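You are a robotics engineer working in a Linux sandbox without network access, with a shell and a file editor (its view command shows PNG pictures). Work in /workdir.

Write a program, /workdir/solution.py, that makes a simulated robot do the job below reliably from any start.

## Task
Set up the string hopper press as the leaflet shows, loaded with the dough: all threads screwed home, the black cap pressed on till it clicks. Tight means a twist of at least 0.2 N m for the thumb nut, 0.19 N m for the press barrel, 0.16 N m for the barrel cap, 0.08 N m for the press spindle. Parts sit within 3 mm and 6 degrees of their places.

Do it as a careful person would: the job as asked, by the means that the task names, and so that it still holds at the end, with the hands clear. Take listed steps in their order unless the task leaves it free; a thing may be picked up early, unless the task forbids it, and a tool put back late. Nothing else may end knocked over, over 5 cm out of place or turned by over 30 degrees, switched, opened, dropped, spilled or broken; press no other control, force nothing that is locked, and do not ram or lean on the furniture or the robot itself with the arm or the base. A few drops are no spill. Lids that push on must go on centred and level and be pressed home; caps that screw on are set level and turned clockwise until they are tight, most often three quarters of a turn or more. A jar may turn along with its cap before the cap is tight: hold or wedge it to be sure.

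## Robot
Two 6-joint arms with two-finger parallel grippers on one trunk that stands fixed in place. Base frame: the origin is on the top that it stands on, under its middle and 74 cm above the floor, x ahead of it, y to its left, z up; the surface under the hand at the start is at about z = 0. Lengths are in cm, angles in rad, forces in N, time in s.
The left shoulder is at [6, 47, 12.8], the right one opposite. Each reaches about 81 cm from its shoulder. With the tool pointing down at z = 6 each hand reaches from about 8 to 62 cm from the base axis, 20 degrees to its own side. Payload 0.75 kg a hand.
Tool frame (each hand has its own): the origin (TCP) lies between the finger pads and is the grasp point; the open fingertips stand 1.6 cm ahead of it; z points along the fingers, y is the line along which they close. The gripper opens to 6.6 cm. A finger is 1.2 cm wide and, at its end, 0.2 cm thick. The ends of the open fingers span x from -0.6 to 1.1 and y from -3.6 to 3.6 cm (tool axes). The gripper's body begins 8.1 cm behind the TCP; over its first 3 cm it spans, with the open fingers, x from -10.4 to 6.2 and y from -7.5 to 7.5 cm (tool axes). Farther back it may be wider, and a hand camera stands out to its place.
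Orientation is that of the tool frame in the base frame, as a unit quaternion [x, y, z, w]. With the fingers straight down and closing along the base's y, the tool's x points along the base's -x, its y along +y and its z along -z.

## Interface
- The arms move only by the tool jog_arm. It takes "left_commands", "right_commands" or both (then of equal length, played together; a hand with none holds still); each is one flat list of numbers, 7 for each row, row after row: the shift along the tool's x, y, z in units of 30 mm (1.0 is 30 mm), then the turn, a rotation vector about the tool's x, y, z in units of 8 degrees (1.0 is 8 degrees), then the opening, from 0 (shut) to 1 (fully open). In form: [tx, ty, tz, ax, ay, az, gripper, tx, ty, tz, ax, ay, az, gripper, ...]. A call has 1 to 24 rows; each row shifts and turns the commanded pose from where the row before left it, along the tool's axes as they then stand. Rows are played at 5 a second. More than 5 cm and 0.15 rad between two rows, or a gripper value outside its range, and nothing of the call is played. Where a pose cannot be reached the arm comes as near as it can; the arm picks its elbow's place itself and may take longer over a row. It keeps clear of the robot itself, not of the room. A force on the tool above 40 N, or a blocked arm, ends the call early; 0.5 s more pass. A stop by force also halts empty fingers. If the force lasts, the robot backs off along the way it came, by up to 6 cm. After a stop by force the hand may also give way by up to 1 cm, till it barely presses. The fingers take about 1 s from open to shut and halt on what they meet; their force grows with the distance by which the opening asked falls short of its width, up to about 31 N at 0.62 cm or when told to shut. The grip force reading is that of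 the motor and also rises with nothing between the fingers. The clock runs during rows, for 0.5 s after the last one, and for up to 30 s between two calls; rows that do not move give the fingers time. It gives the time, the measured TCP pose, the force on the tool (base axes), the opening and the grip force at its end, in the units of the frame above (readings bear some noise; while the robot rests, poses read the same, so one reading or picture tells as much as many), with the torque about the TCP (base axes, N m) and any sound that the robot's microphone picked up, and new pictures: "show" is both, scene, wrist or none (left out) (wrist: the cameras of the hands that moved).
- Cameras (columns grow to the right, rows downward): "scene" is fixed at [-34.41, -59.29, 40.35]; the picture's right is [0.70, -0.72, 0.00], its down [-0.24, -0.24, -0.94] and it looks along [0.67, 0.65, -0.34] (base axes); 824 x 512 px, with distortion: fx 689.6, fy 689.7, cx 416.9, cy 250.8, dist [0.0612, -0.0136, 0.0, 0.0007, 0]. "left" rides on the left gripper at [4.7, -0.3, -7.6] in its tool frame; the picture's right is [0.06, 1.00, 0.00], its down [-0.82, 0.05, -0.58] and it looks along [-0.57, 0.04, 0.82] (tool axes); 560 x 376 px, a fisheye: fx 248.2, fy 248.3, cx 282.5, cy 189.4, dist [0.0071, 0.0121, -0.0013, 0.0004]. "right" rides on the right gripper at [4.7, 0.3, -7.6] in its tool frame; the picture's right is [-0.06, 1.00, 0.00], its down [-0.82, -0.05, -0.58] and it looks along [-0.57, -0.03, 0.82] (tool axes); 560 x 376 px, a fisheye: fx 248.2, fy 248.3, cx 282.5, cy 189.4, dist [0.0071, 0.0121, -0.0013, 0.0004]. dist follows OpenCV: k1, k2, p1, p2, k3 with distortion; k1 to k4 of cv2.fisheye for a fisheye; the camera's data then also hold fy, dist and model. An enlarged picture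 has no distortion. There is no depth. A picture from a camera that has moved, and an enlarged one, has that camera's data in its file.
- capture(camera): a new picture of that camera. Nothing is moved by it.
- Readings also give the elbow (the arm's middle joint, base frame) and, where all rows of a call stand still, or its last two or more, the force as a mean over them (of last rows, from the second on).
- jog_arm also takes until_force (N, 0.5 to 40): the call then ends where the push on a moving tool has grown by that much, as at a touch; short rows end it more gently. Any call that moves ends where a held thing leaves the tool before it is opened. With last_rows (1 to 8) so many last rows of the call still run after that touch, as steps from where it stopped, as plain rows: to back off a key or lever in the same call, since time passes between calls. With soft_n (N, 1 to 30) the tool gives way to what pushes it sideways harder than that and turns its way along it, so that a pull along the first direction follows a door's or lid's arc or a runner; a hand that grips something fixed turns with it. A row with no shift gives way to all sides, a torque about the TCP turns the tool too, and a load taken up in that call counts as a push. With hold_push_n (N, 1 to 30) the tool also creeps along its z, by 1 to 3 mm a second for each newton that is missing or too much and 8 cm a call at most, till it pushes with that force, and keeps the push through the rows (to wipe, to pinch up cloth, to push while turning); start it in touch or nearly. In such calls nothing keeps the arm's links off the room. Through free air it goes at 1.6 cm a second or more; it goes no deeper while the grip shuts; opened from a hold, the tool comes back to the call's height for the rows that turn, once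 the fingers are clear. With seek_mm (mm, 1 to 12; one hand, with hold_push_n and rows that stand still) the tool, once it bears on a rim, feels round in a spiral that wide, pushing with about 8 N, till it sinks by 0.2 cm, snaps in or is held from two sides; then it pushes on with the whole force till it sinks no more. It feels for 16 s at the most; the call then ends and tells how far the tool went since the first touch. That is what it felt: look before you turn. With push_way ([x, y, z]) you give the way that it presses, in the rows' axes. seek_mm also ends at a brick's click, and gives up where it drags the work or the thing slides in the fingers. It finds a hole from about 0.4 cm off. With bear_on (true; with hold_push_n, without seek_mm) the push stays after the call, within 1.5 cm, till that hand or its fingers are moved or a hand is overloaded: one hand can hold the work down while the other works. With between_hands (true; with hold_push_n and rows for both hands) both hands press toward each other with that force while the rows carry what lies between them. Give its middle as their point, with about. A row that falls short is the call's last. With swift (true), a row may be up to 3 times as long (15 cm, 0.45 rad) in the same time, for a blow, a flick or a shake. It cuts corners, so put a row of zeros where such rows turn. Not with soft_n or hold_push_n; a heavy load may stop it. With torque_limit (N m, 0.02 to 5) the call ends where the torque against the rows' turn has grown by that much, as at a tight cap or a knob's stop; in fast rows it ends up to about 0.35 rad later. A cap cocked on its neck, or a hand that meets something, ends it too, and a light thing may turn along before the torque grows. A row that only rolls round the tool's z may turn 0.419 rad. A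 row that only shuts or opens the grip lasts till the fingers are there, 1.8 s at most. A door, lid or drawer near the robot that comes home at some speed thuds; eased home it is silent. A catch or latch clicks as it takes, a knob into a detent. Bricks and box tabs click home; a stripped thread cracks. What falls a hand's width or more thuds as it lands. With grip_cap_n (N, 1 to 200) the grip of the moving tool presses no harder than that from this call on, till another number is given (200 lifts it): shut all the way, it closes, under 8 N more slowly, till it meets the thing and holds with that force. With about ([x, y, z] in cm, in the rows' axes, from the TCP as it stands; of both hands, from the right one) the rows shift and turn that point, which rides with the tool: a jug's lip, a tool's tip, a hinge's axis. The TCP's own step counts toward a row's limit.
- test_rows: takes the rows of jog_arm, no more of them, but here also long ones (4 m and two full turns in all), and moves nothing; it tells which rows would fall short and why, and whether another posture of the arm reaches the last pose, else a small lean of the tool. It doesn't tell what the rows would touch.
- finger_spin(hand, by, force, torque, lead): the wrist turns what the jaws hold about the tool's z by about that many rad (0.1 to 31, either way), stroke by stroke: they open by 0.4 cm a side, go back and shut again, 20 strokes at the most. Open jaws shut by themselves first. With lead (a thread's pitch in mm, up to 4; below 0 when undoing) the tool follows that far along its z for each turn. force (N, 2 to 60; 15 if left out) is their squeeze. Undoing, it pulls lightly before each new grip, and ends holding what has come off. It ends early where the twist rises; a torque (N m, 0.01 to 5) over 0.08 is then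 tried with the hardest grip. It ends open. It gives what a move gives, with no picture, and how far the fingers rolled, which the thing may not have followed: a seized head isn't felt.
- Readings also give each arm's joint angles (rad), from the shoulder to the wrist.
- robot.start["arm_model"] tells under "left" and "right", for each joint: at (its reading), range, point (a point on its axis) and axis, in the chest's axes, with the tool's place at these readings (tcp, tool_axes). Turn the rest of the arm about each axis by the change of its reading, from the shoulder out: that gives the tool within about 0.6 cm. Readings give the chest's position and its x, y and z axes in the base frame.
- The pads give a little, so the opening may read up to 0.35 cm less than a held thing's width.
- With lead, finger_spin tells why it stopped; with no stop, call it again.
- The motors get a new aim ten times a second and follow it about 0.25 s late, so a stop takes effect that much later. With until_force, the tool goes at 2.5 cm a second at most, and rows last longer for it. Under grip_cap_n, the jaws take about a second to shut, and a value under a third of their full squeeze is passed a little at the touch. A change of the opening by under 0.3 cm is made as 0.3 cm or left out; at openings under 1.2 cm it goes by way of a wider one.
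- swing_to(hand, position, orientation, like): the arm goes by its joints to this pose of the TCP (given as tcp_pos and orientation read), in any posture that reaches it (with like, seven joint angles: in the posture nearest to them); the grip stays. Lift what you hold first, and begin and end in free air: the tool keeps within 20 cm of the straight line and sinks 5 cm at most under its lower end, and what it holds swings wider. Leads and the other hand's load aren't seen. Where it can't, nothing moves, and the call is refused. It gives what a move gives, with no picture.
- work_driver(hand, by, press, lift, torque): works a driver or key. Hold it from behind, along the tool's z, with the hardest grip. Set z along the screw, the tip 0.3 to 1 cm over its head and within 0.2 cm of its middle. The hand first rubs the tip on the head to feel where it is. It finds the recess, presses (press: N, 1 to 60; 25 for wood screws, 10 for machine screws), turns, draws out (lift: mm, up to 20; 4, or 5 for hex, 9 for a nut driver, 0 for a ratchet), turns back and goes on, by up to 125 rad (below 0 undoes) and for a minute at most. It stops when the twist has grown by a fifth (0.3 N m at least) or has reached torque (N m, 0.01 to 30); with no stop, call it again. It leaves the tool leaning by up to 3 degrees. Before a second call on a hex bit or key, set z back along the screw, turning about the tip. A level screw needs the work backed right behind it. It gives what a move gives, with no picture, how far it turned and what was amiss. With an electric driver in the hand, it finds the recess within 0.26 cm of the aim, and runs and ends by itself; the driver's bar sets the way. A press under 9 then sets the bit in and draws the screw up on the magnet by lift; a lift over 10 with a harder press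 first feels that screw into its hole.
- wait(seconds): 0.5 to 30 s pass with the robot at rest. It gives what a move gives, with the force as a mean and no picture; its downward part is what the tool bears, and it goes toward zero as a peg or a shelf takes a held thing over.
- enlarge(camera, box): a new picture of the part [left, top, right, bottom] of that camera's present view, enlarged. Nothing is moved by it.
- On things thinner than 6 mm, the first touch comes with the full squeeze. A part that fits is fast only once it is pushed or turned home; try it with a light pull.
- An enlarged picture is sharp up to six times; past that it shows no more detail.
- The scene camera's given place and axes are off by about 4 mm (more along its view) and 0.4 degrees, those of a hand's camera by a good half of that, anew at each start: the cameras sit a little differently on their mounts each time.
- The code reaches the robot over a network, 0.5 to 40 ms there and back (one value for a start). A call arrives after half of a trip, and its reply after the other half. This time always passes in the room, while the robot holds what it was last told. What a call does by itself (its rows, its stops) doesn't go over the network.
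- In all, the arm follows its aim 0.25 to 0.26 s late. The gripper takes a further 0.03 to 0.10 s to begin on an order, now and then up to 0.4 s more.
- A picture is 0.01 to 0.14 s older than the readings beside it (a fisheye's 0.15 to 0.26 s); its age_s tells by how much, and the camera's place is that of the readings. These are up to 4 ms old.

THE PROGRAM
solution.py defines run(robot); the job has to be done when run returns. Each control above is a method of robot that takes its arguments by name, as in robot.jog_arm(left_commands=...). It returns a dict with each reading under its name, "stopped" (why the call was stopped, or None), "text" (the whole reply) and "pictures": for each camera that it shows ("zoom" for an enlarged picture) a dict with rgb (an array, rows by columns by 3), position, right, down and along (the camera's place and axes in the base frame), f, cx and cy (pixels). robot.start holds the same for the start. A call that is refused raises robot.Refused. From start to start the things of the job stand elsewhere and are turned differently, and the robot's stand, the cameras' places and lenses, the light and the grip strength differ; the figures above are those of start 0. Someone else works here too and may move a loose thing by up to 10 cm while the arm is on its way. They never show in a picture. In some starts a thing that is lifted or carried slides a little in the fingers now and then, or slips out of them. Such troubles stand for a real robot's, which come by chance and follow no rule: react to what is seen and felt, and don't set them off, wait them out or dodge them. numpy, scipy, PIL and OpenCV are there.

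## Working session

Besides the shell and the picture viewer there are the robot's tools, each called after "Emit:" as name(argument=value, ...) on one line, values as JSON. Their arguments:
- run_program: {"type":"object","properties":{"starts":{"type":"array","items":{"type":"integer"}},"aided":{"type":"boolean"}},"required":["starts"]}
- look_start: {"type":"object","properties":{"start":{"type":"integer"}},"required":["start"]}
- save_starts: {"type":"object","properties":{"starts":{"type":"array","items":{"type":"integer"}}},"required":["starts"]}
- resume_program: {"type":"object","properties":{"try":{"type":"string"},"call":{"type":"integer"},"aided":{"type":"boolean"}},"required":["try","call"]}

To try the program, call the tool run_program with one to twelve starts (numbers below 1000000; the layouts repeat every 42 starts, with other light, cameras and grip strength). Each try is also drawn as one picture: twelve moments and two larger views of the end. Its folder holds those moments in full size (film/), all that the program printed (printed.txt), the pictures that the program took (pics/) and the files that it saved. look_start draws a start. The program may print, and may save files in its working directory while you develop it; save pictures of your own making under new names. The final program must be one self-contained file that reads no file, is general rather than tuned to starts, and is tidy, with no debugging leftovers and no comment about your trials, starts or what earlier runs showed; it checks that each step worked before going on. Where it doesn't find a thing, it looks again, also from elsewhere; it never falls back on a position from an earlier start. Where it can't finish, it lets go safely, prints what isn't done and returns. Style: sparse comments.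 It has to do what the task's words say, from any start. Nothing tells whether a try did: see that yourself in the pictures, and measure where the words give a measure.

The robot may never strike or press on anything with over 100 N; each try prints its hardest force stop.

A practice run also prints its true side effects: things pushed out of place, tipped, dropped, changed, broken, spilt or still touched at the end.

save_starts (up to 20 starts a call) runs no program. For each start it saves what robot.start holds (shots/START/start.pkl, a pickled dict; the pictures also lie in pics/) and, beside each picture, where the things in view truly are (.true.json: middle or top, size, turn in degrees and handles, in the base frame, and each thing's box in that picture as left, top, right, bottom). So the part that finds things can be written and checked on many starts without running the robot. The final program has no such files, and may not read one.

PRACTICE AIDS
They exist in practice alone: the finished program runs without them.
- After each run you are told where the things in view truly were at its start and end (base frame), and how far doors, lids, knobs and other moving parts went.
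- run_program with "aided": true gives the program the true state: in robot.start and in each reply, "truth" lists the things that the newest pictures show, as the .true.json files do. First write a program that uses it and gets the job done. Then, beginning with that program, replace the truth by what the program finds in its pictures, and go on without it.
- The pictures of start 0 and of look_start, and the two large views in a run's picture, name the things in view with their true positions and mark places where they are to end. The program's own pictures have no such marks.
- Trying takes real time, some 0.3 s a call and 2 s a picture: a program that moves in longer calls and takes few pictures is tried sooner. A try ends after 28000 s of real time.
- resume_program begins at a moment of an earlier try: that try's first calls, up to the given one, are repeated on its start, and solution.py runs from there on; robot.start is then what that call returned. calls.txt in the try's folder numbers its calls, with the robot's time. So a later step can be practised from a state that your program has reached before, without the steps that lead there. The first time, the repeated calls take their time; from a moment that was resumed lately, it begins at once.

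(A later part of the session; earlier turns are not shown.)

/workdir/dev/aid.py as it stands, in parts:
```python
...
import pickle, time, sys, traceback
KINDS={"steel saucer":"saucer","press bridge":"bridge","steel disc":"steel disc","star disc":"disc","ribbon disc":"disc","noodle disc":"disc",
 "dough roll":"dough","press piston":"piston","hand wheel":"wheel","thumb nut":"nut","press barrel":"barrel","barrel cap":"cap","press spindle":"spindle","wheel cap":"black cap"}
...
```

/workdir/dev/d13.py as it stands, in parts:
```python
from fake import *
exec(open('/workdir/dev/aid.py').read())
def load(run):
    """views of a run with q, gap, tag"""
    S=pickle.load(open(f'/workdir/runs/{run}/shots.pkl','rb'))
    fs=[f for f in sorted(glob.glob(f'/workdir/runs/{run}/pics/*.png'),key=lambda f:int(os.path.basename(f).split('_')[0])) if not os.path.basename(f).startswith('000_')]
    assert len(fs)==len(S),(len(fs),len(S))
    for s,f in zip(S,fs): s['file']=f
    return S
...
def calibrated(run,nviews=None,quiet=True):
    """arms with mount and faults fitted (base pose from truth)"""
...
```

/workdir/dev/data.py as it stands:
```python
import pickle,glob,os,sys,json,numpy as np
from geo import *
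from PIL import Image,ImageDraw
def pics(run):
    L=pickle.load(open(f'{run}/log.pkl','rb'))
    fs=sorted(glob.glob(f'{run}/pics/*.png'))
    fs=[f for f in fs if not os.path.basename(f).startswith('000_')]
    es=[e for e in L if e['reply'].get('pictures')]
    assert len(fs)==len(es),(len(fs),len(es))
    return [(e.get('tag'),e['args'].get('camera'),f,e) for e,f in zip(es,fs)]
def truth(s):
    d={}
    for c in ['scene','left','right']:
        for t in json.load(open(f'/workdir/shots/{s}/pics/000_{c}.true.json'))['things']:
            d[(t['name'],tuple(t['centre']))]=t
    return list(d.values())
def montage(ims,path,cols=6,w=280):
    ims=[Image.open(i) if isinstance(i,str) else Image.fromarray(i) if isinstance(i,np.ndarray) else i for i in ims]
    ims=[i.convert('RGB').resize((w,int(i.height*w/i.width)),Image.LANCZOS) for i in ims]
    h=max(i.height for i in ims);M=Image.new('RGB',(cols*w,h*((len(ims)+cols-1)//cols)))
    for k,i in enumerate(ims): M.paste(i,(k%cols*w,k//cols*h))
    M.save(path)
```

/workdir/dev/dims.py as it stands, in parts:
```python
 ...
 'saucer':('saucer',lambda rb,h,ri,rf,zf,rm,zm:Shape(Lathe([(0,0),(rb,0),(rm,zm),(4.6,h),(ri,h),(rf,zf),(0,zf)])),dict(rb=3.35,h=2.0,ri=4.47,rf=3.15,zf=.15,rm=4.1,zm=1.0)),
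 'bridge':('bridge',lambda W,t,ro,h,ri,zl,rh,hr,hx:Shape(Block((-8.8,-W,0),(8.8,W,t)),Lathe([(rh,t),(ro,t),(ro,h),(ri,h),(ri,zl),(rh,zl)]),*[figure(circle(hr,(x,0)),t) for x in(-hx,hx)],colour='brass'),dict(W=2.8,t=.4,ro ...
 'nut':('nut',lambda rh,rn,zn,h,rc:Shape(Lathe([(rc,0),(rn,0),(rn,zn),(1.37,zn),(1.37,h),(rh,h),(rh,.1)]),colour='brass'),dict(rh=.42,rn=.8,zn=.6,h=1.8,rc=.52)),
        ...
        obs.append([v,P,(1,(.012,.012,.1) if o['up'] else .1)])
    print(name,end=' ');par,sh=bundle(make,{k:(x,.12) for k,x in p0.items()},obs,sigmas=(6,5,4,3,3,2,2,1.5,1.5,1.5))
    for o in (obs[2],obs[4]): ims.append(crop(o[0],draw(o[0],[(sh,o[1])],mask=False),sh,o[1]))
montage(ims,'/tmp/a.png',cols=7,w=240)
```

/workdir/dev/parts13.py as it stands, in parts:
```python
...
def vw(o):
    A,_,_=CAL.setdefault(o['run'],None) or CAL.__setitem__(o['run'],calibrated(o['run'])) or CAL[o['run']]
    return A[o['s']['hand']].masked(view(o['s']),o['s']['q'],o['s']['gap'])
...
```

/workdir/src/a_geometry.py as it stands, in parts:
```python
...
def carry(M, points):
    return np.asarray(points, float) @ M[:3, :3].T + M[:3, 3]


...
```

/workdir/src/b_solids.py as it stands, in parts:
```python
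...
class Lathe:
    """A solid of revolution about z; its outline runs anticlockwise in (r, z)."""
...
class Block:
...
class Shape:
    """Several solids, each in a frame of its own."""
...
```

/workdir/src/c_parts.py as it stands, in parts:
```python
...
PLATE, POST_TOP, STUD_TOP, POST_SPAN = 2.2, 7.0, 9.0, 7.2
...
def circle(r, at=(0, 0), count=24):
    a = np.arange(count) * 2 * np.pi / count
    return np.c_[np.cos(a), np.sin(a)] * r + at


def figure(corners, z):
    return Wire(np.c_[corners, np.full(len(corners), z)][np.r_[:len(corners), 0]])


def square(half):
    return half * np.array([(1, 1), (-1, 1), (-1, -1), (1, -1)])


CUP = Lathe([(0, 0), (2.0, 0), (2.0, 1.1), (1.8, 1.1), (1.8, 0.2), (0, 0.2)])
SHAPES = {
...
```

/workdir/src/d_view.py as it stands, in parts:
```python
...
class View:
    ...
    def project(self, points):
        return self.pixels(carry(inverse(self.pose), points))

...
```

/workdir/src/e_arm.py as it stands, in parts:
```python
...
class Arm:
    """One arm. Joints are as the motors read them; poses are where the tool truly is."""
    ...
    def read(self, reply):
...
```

View /tmp/a.png

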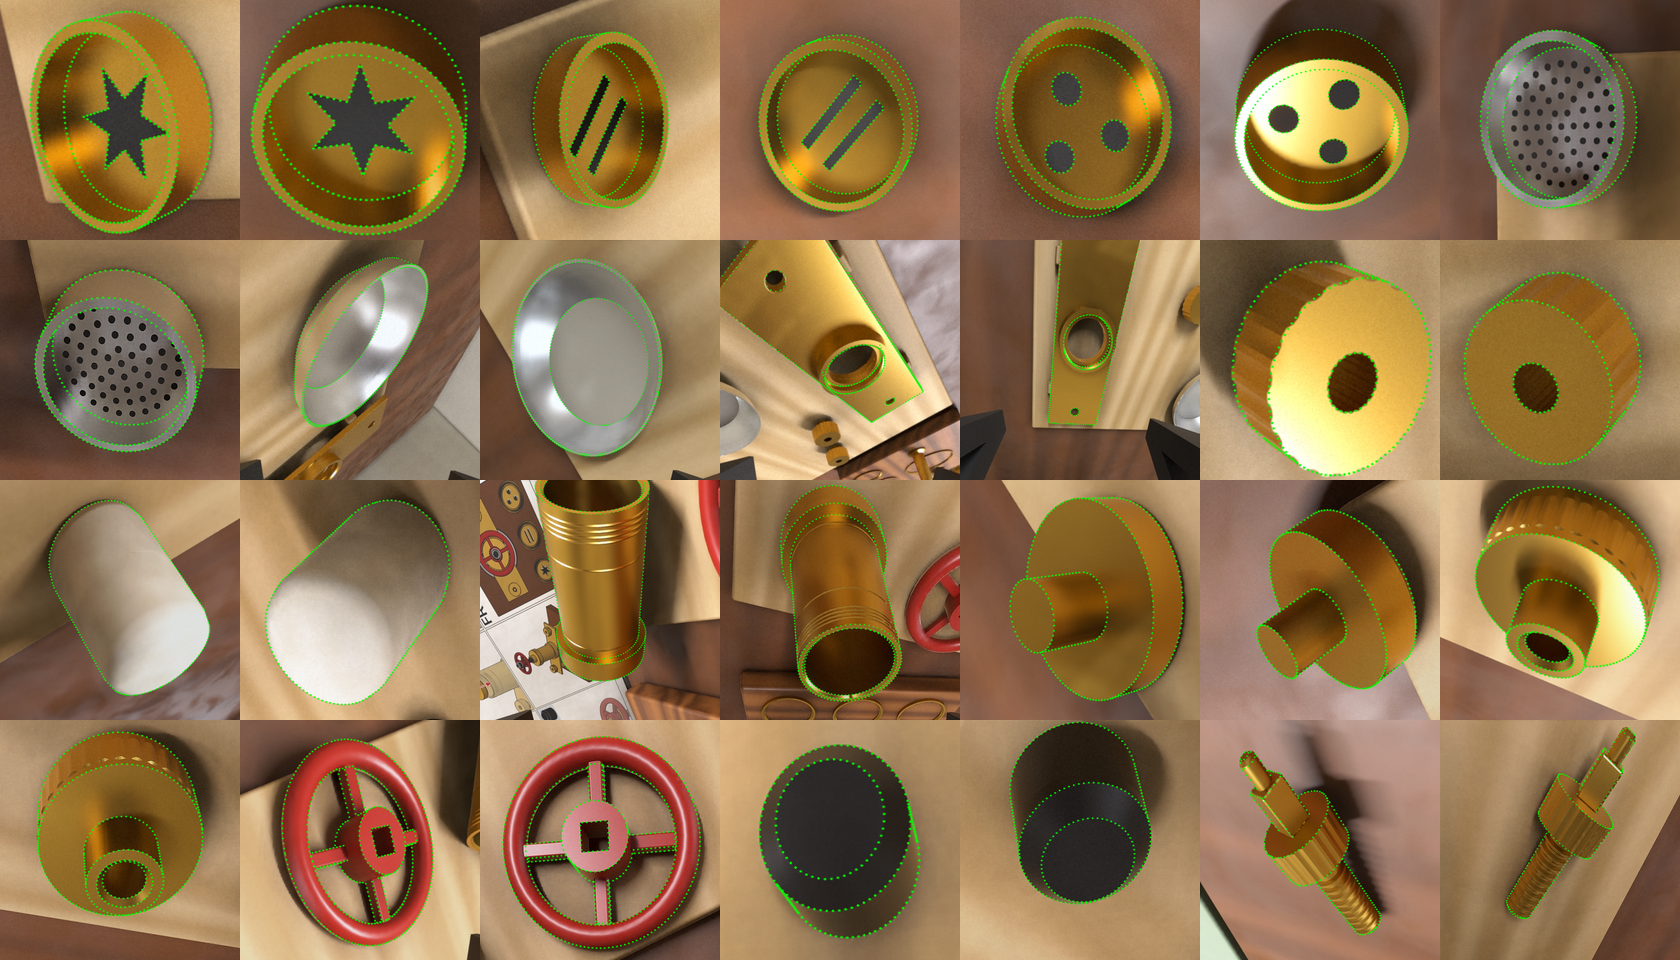

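```bash
cd /workdir/dev && python - <<'E'
from parts13 import *
O=pickle.load(open('/tmp/parts13.pkl','rb'));ims=[]
for i in (2,5,8,14):
    o=O['bridge'][i];v=vw(o);c=v.project(carry(o['pose'],(0,0,.8))).astype(int);c=np.clip(c,80,479)
    im=cv2.resize(v.rgb[c[1]-80:c[1]+80,c[0]-80:c[0]+80],(480,480),interpolation=cv2.INTER_CUBIC);ims.append(im)
montage(ims,'/tmp/a.png',cols=4,w=400)
E
ls ../runs/008_start5/pics | head -12; python - <<'E'
import sys;sys.path.insert(0,'/workdir/dev')
from data import *
for t in pics('/workdir/runs/008_start5')[:40]: print(t[0],t[1],t[2][-12:],end=' | ')
E
```

```text
000_left.json
000_left.png
000_right.json
000_right.png
000_scene.json
000_scene.png
002_zoom.json
002_zoom.png
003_zoom.json
003_zoom.png
004_zoom.json
004_zoom.png
base scene 002_zoom.png | base scene 003_zoom.png | base scene 004_zoom.png | base scene 005_zoom.png | base scene 006_zoom.png | steel saucer scene 007_zoom.png | press bridge scene 008_zoom.png | steel disc scene 009_zoom.png | star disc scene 010_zoom.png | ribbon disc scene 011_zoom.png | noodle disc scene 012_zoom.png | dough roll scene 013_zoom.png | press piston scene 014_zoom.png | hand wheel scene 015_zoom.png | thumb nut scene 016_zoom.png | thumb nut scene 017_zoom.png | press barrel scene 018_zoom.png | barrel cap scene 019_zoom.png | press spindle scene 020_zoom.png | wheel cap scene 021_zoom.png | leaflet scene 022_zoom.png | leaflet scene 023_zoom.png | block scene 024_zoom.png | 
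```

View /tmp/a.png

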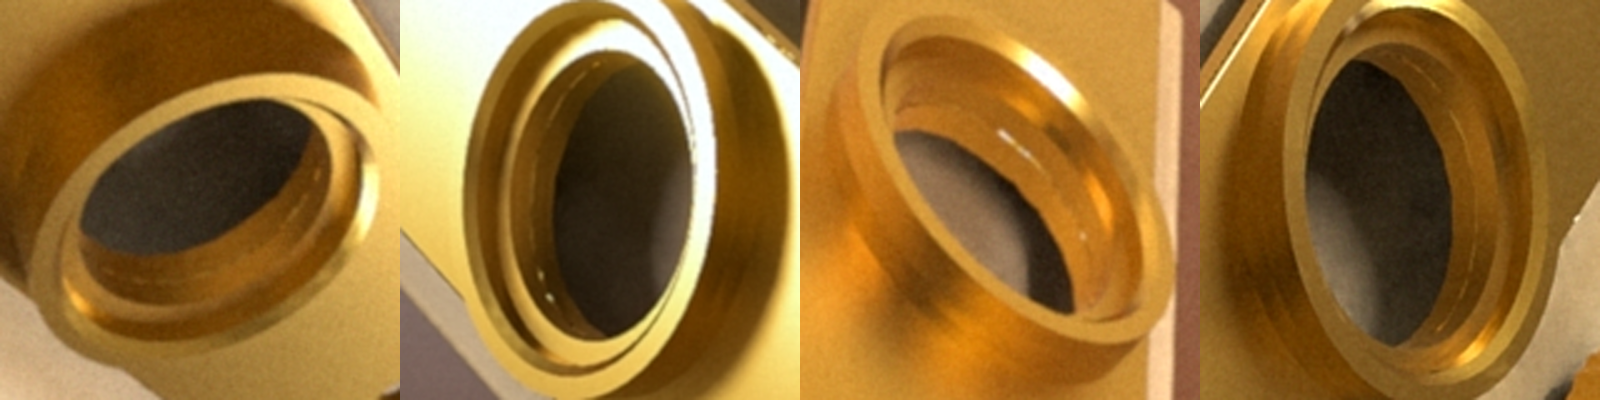

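```bash
cd /workdir/dev && python - <<'E'
s=open('dims.py').read()
a=s.index(" 'bridge':(");b=s.index(" 'nut':(")
s=s[:a]+""" 'bridge':('bridge',lambda W,t,ro,h,rc,zl,rh,hr,hx:Shape(Block((-8.8,-W,0),(8.8,W,t)),Lathe([(rh,t),(ro,t),(ro,h),(rc,h),(rc-.12,h-.12),(rc-.12,zl),(rh,zl)],faint=(0,4,5)),*[figure(circle(hr,(x,0)),t) for x in(-hx,hx)],colour='brass'),dict(W=2.8,t=.5,ro=2.5,h=1.42,rc=2.2,zl=.8,rh=1.72,hr=.46,hx=7.2)),
"""+s[b:]
s=s.replace("sigmas=(6,5,4,3,3,2,2,1.5,1.5,1.5)","sigmas=(2,2,2,1.5,1.5,1.5,1,1)").replace("cols=7,w=240","cols=2,w=560")
open('dims.py','w').write(s)
E
python dims.py bridge && python - <<'E'
import sys;sys.path.insert(0,'/workdir/dev')
from data import *
montage(['/workdir/runs/008_start5/pics/022_zoom.png','/workdir/runs/008_start5/pics/023_zoom.png'],'/tmp/b.png',cols=2,w=820)
E
```

```text
bridge score 0.670 W=2.792(2) t=0.472(9) ro=2.510(2) h=1.406(11) rc=2.205(2) zl=0.910(11) rh=1.743(2) hr=0.472(3) hx=7.214(6)
```

View /tmp/b.png

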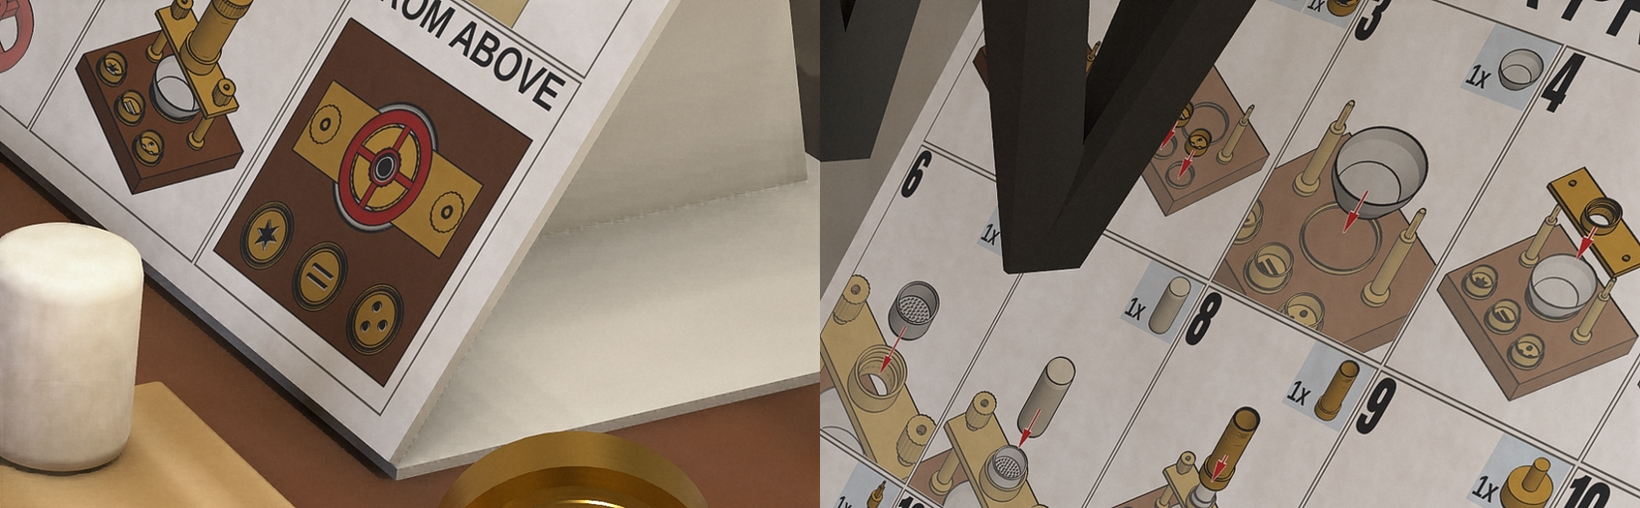

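```bash
cd /workdir && python - <<'E'
p='src/c_parts.py';s=open(p).read()
a=s.index('CUP = Lathe')
s=s[:a]+'''CUP = Lathe([(0, 0), (2.0, 0), (2.0, 1.0), (1.79, 1.0), (1.79, 0.2), (0, 0.2)])
STAR = circle(1, count=12) * np.tile([[1.17], [0.504]], (6, 1))
SLOT = square(1) * (1.105, 0.135) + (0, 0.4)
SHAPES = {
    "star disc": Shape(CUP, figure(STAR, 0.22), colour="brass"),
    "ribbon disc": Shape(CUP, figure(SLOT, 0.22), figure(-SLOT, 0.22), colour="brass"),
    "noodle disc": Shape(CUP, *[figure(circle(0.36, at), 0.22) for at in circle(0.88, count=3)], colour="brass"),
    "steel disc": Shape(CUP),
    "saucer": Shape(Lathe([(0, 0), (3.31, 0), (4.37, 1.13), (4.6, 2.0), (4.49, 2.0), (4.27, 1.17), (3.25, 0.1), (0, 0.1)],
                          faint=(2, 5))),
    "bridge": Shape(Block((-8.8, -2.79, 0), (8.8, 2.79, 0.48)),
                    Lathe([(1.74, 0.48), (2.51, 0.48), (2.51, 1.41), (2.2, 1.41), (2.08, 1.29), (2.08, 0.91), (1.74, 0.91)],
                          faint=(0, 4, 5)),
                    *[figure(circle(0.47, (x, 0)), 0.48) for x in (-POST_SPAN, POST_SPAN)], colour="brass"),
    "nut": Shape(Lathe([(0.55, 0), (0.79, 0), (0.79, 0.6), (1.37, 0.6), (1.37, 1.77), (0.416, 1.77), (0.416, 0.13)]),
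                 colour="brass"),
    "dough": Shape(Lathe([(0, 0), (1.35, 0), (1.62, 0.15), (1.7, 0.5), (1.7, 4.3), (1.62, 4.65), (1.35, 4.8), (0, 4.8)],
                         faint=range(8)), colour="white"),
    "barrel": Shape(Lathe([(2.59, 0), (2.85, 0), (2.85, 1.41), (2.4, 1.41), (2.4, 8.54), (2.2, 8.54), (2.09, 8.4),
                           (2.09, 1.0), (2.59, 1.0)]), colour="brass"),
    "piston": Shape(Lathe([(0, 0), (1.83, 0), (2.0, 0.19), (2.0, 1.19), (0.69, 1.19), (0.69, 2.79), (0, 2.79)],
                          faint=(1, 2)), colour="brass"),
    "cap": Shape(Lathe([(2.48, 0), (2.83, 0), (2.83, 1.64), (1.285, 1.64), (1.285, 3.23), (0.924, 3.23), (0.726, 3.03),
                        (0.726, 1.1), (2.48, 1.1)]), colour="brass"),
    "spindle": Shape(Lathe([(0, 0), (0.47, 0), (0.675, 0.2), (0.675, 4.37), (1.38, 4.37), (1.38, 5.77), (0, 5.77)]),
                     Block((-0.48, -0.48, 5.77), (0.48, 0.48, 7.33)),
                     Lathe([(0, 7.33), (0.295, 7.33), (0.295, 8.13), (0.17, 8.28), (0, 8.28)]), colour="brass"),
    "wheel": Shape(Lathe(circle(0.48, (3.62, 0.5), 16)), Lathe([(0, 0), (1.305, 0), (1.305, 1.56), (0, 1.56)]),
                   Block((-3.2, -0.29, 0.26), (3.2, 0.29, 0.68)), Block((-0.29, -3.2, 0.26), (0.29, 3.2, 0.68)),
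                   figure(square(0.543), 1.56), colour="red"),
    "black cap": Shape(Lathe([(0.36, 0), (1.0, 0), (1.0, 1.31), (0.7, 1.62), (0, 1.62), (0, 1.1), (0.36, 1.1)]),
                       colour="black"),
}
FOLDS = {"star disc": 6, "ribbon disc": 2, "noodle disc": 3, "bridge": 2, "spindle": 4, "wheel": 4}
'''
open(p,'w').write(s)
p='dev/aid.py';s=open(p).read()
s=s.replace('"star disc":"disc","ribbon disc":"disc","noodle disc":"disc"','"star disc":"star disc","ribbon disc":"ribbon disc","noodle disc":"noodle disc"')
open(p,'w').write(s)
E
python - <<'E'
import pickle
d=pickle.load(open('/workdir/shots/0/start.pkl','rb'))
print({k:(v if k not in('pictures','arm_model','text') else '...') for k,v in d.items()})
E
grep -o '"[a-z_ ]*":' runs/013_start2/pics/000_left.json | tr -d '\n'; python - <<'E'
import pickle
L=pickle.load(open('/workdir/runs/007_start3/log.pkl','rb'))
for e in L[-14:-10]: print(e['args'] if len(str(e['args']))<200 else list(e['args']), {k:v for k,v in e['reply'].items() if k in('text',)})
E
```

```text
{'stopped': None, 'text': '...', 'time_s': 0.0, 'left_tcp_pos': [28.52, 5.66, 26.9], 'left_orientation': [0.0, 1.0, 0.006, -0.003], 'left_ft_force': [-0.6, 0.9, -0.6], 'left_torque': [-0.01, -0.03, -0.02], 'left_finger_gap': 6.6, 'left_finger_force': 0.1, 'left_joint angles': [1.072, 0.483, 0.0, 0.74, 0.0, 1.934, 1.072], 'left_elbow': [15.2, 30.09, 36.6], 'right_tcp_pos': [34.12, -24.26, 22.15], 'right_orientation': [-0.001, 1.0, -0.003, -0.003], 'right_ft_force': [0.3, 0.3, 0.5], 'right_torque': [0.0, 0.04, 0.0], 'right_finger_gap': 6.6, 'right_finger_force': 0.1, 'right_joint angles': [0.682, 0.012, 0.0, 1.578, -0.002, 1.559, 0.679], 'right_elbow': [10.9, -43.0, 42.69], 'chest position': [-0.01, -0.01, 12.79], 'chest axes': [[1.0, 0.0004, 0.0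], [-0.0004, 1.0, 0.0], [0.0, 0.0, 1.0]], 'pictures': '...', 'arm_model': '...'}
"position":"right":"down":"along":"f":"cx":"cy":"fy":"dist":"model":"age_s":{'right_commands': [-0.006000000000000072, 0.029999999999999954, -0.011999999999999863, 0.0, 0.0, 0.0, 1.0, 0.0, 0.0, 0.0, 0.0, 0.0, 0.0, 1.0, 0.0, 0.0, 0.0, 0.0, 0.0, 0.0, 1.0]} {'text': "time_s: 13.6\nleft_tcp_pos: [32.13, 25.0, 23.64]\nleft_orientation: [-0.001, 1.0, 0.003, -0.006]\nleft_ft_force: [3.1, -3.7, 1.3]\nleft_mean force: [3.79, -3.58, 1.33]\nleft_torque: [0.08, 0.05, 0.01]\nleft_finger_gap: 6.6\nleft_finger_force: 0.1\nleft_joint angles: [0.698, -0.052, 0.0, 1.604, 0.003, 1.602, 0.698]\nleft_elbow: [9.39, 44.2, 43.11]\nright_tcp_pos: [30.02, -2.47, 4.64]\nright_orientation: [-0.706, 0.708, -0.002, 0.001]\nright_ft_force: [1.6, 2.1, 3.5]\nright_mean force: [1.56, 2.56, 3.03]\nright_torque: [-0.2, 0.09, 0.01]\nright_finger_gap: 6.6\nright_finger_force: 0.2\nright_joint angles: [1.077, 0.613, 0.0, 1.276, -0.005, 1.255, -0.489]\nright_elbow: [16.51, -27.51, 33.89]\nright joints allow a turn about the tool's z of: [3.491, -2.443]\nchest position: [0.01, -0.01, 12.82]\nchest axes: [[1.0, 0.0, 0.0], [0.0, 1.0, 0.0], [0.0, 0.0, 1.0]]"}
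{'right_commands': [0.0, 0.0, 0.0, 0.0, 0.0, 0.0, 0.0]} {'text': "time_s: 15.1\nleft_tcp_pos: [32.12, 25.01, 23.65]\nleft_orientation: [-0.001, 1.0, 0.003, -0.005]\nleft_ft_force: [3.8, -3.9, 1.1]\nleft_mean force: [3.66, -3.56, 1.33]\nleft_torque: [0.08, 0.04, 0.03]\nleft_finger_gap: 6.6\nleft_finger_force: 0.1\nleft_joint angles: [0.698, -0.052, 0.0, 1.604, 0.003, 1.602, 0.698]\nleft_elbow: [9.39, 44.2, 43.11]\nright_tcp_pos: [30.41, -2.51, 4.62]\nright_orientation: [-0.704, 0.71, -0.005, 0.005]\nright_ft_force: [3.9, 2.9, 5.0]\nright_mean force: [2.58, 1.78, 4.05]\nright_torque: [-0.2, -0.09, -0.04]\nright_finger_gap: 1.6\nright_finger_force: 31.1\nright_joint angles: [1.073, 0.613, 0.0, 1.276, -0.012, 1.248, -0.485]\nright_elbow: [16.5, -27.6, 33.89]\nright joints allow a turn about the tool's z of: [3.491, -2.443]\nchest position: [0.01, -0.01, 12.82]\nchest axes: [[1.0, 0.0, 0.0001], [0.0, 1.0, 0.0], [-0.0001, 0.0, 1.0]]"}
{'camera': 'right'} {'text': 'taken'}
['right_commands'] {'text': "time_s: 17.0\nleft_tcp_pos: [32.12, 25.02, 23.66]\nleft_orientation: [-0.001, 1.0, 0.002, -0.005]\nleft_ft_force: [3.7, -3.1, 0.8]\nleft_mean force: [3.04, -3.02, 1.3]\nleft_torque: [0.06, 0.09, 0.04]\nleft_finger_gap: 6.6\nleft_finger_force: 0.1\nleft_joint angles: [0.698, -0.052, 0.0, 1.604, 0.003, 1.602, 0.698]\nleft_elbow: [9.3, 44.19, 43.1]\nright_tcp_pos: [29.82, -2.76, 4.58]\nright_orientation: [-0.703, 0.711, -0.012, 0.011]\nright_ft_force: [15.4, 10.3, 6.7]\nright_mean force: [15.33, 10.8, 6.31]\nright_torque: [-0.12, -0.23, 0.07]\nright_finger_gap: 1.56\nright_finger_force: 31.1\nright_joint angles: [1.089, 0.592, 0.0, 1.314, -0.031, 1.225, -0.461]\nright_elbow: [16.0, -27.8, 34.4]\nright joints allow a turn about the tool's z of: [3.491, -2.618]\nchest position: [0.01,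 -0.01, 12.82]\nchest axes: [[1.0, 0.0, 0.0001], [0.0, 1.0, 0.0], [-0.0001, 0.0, 1.0]]"}
```

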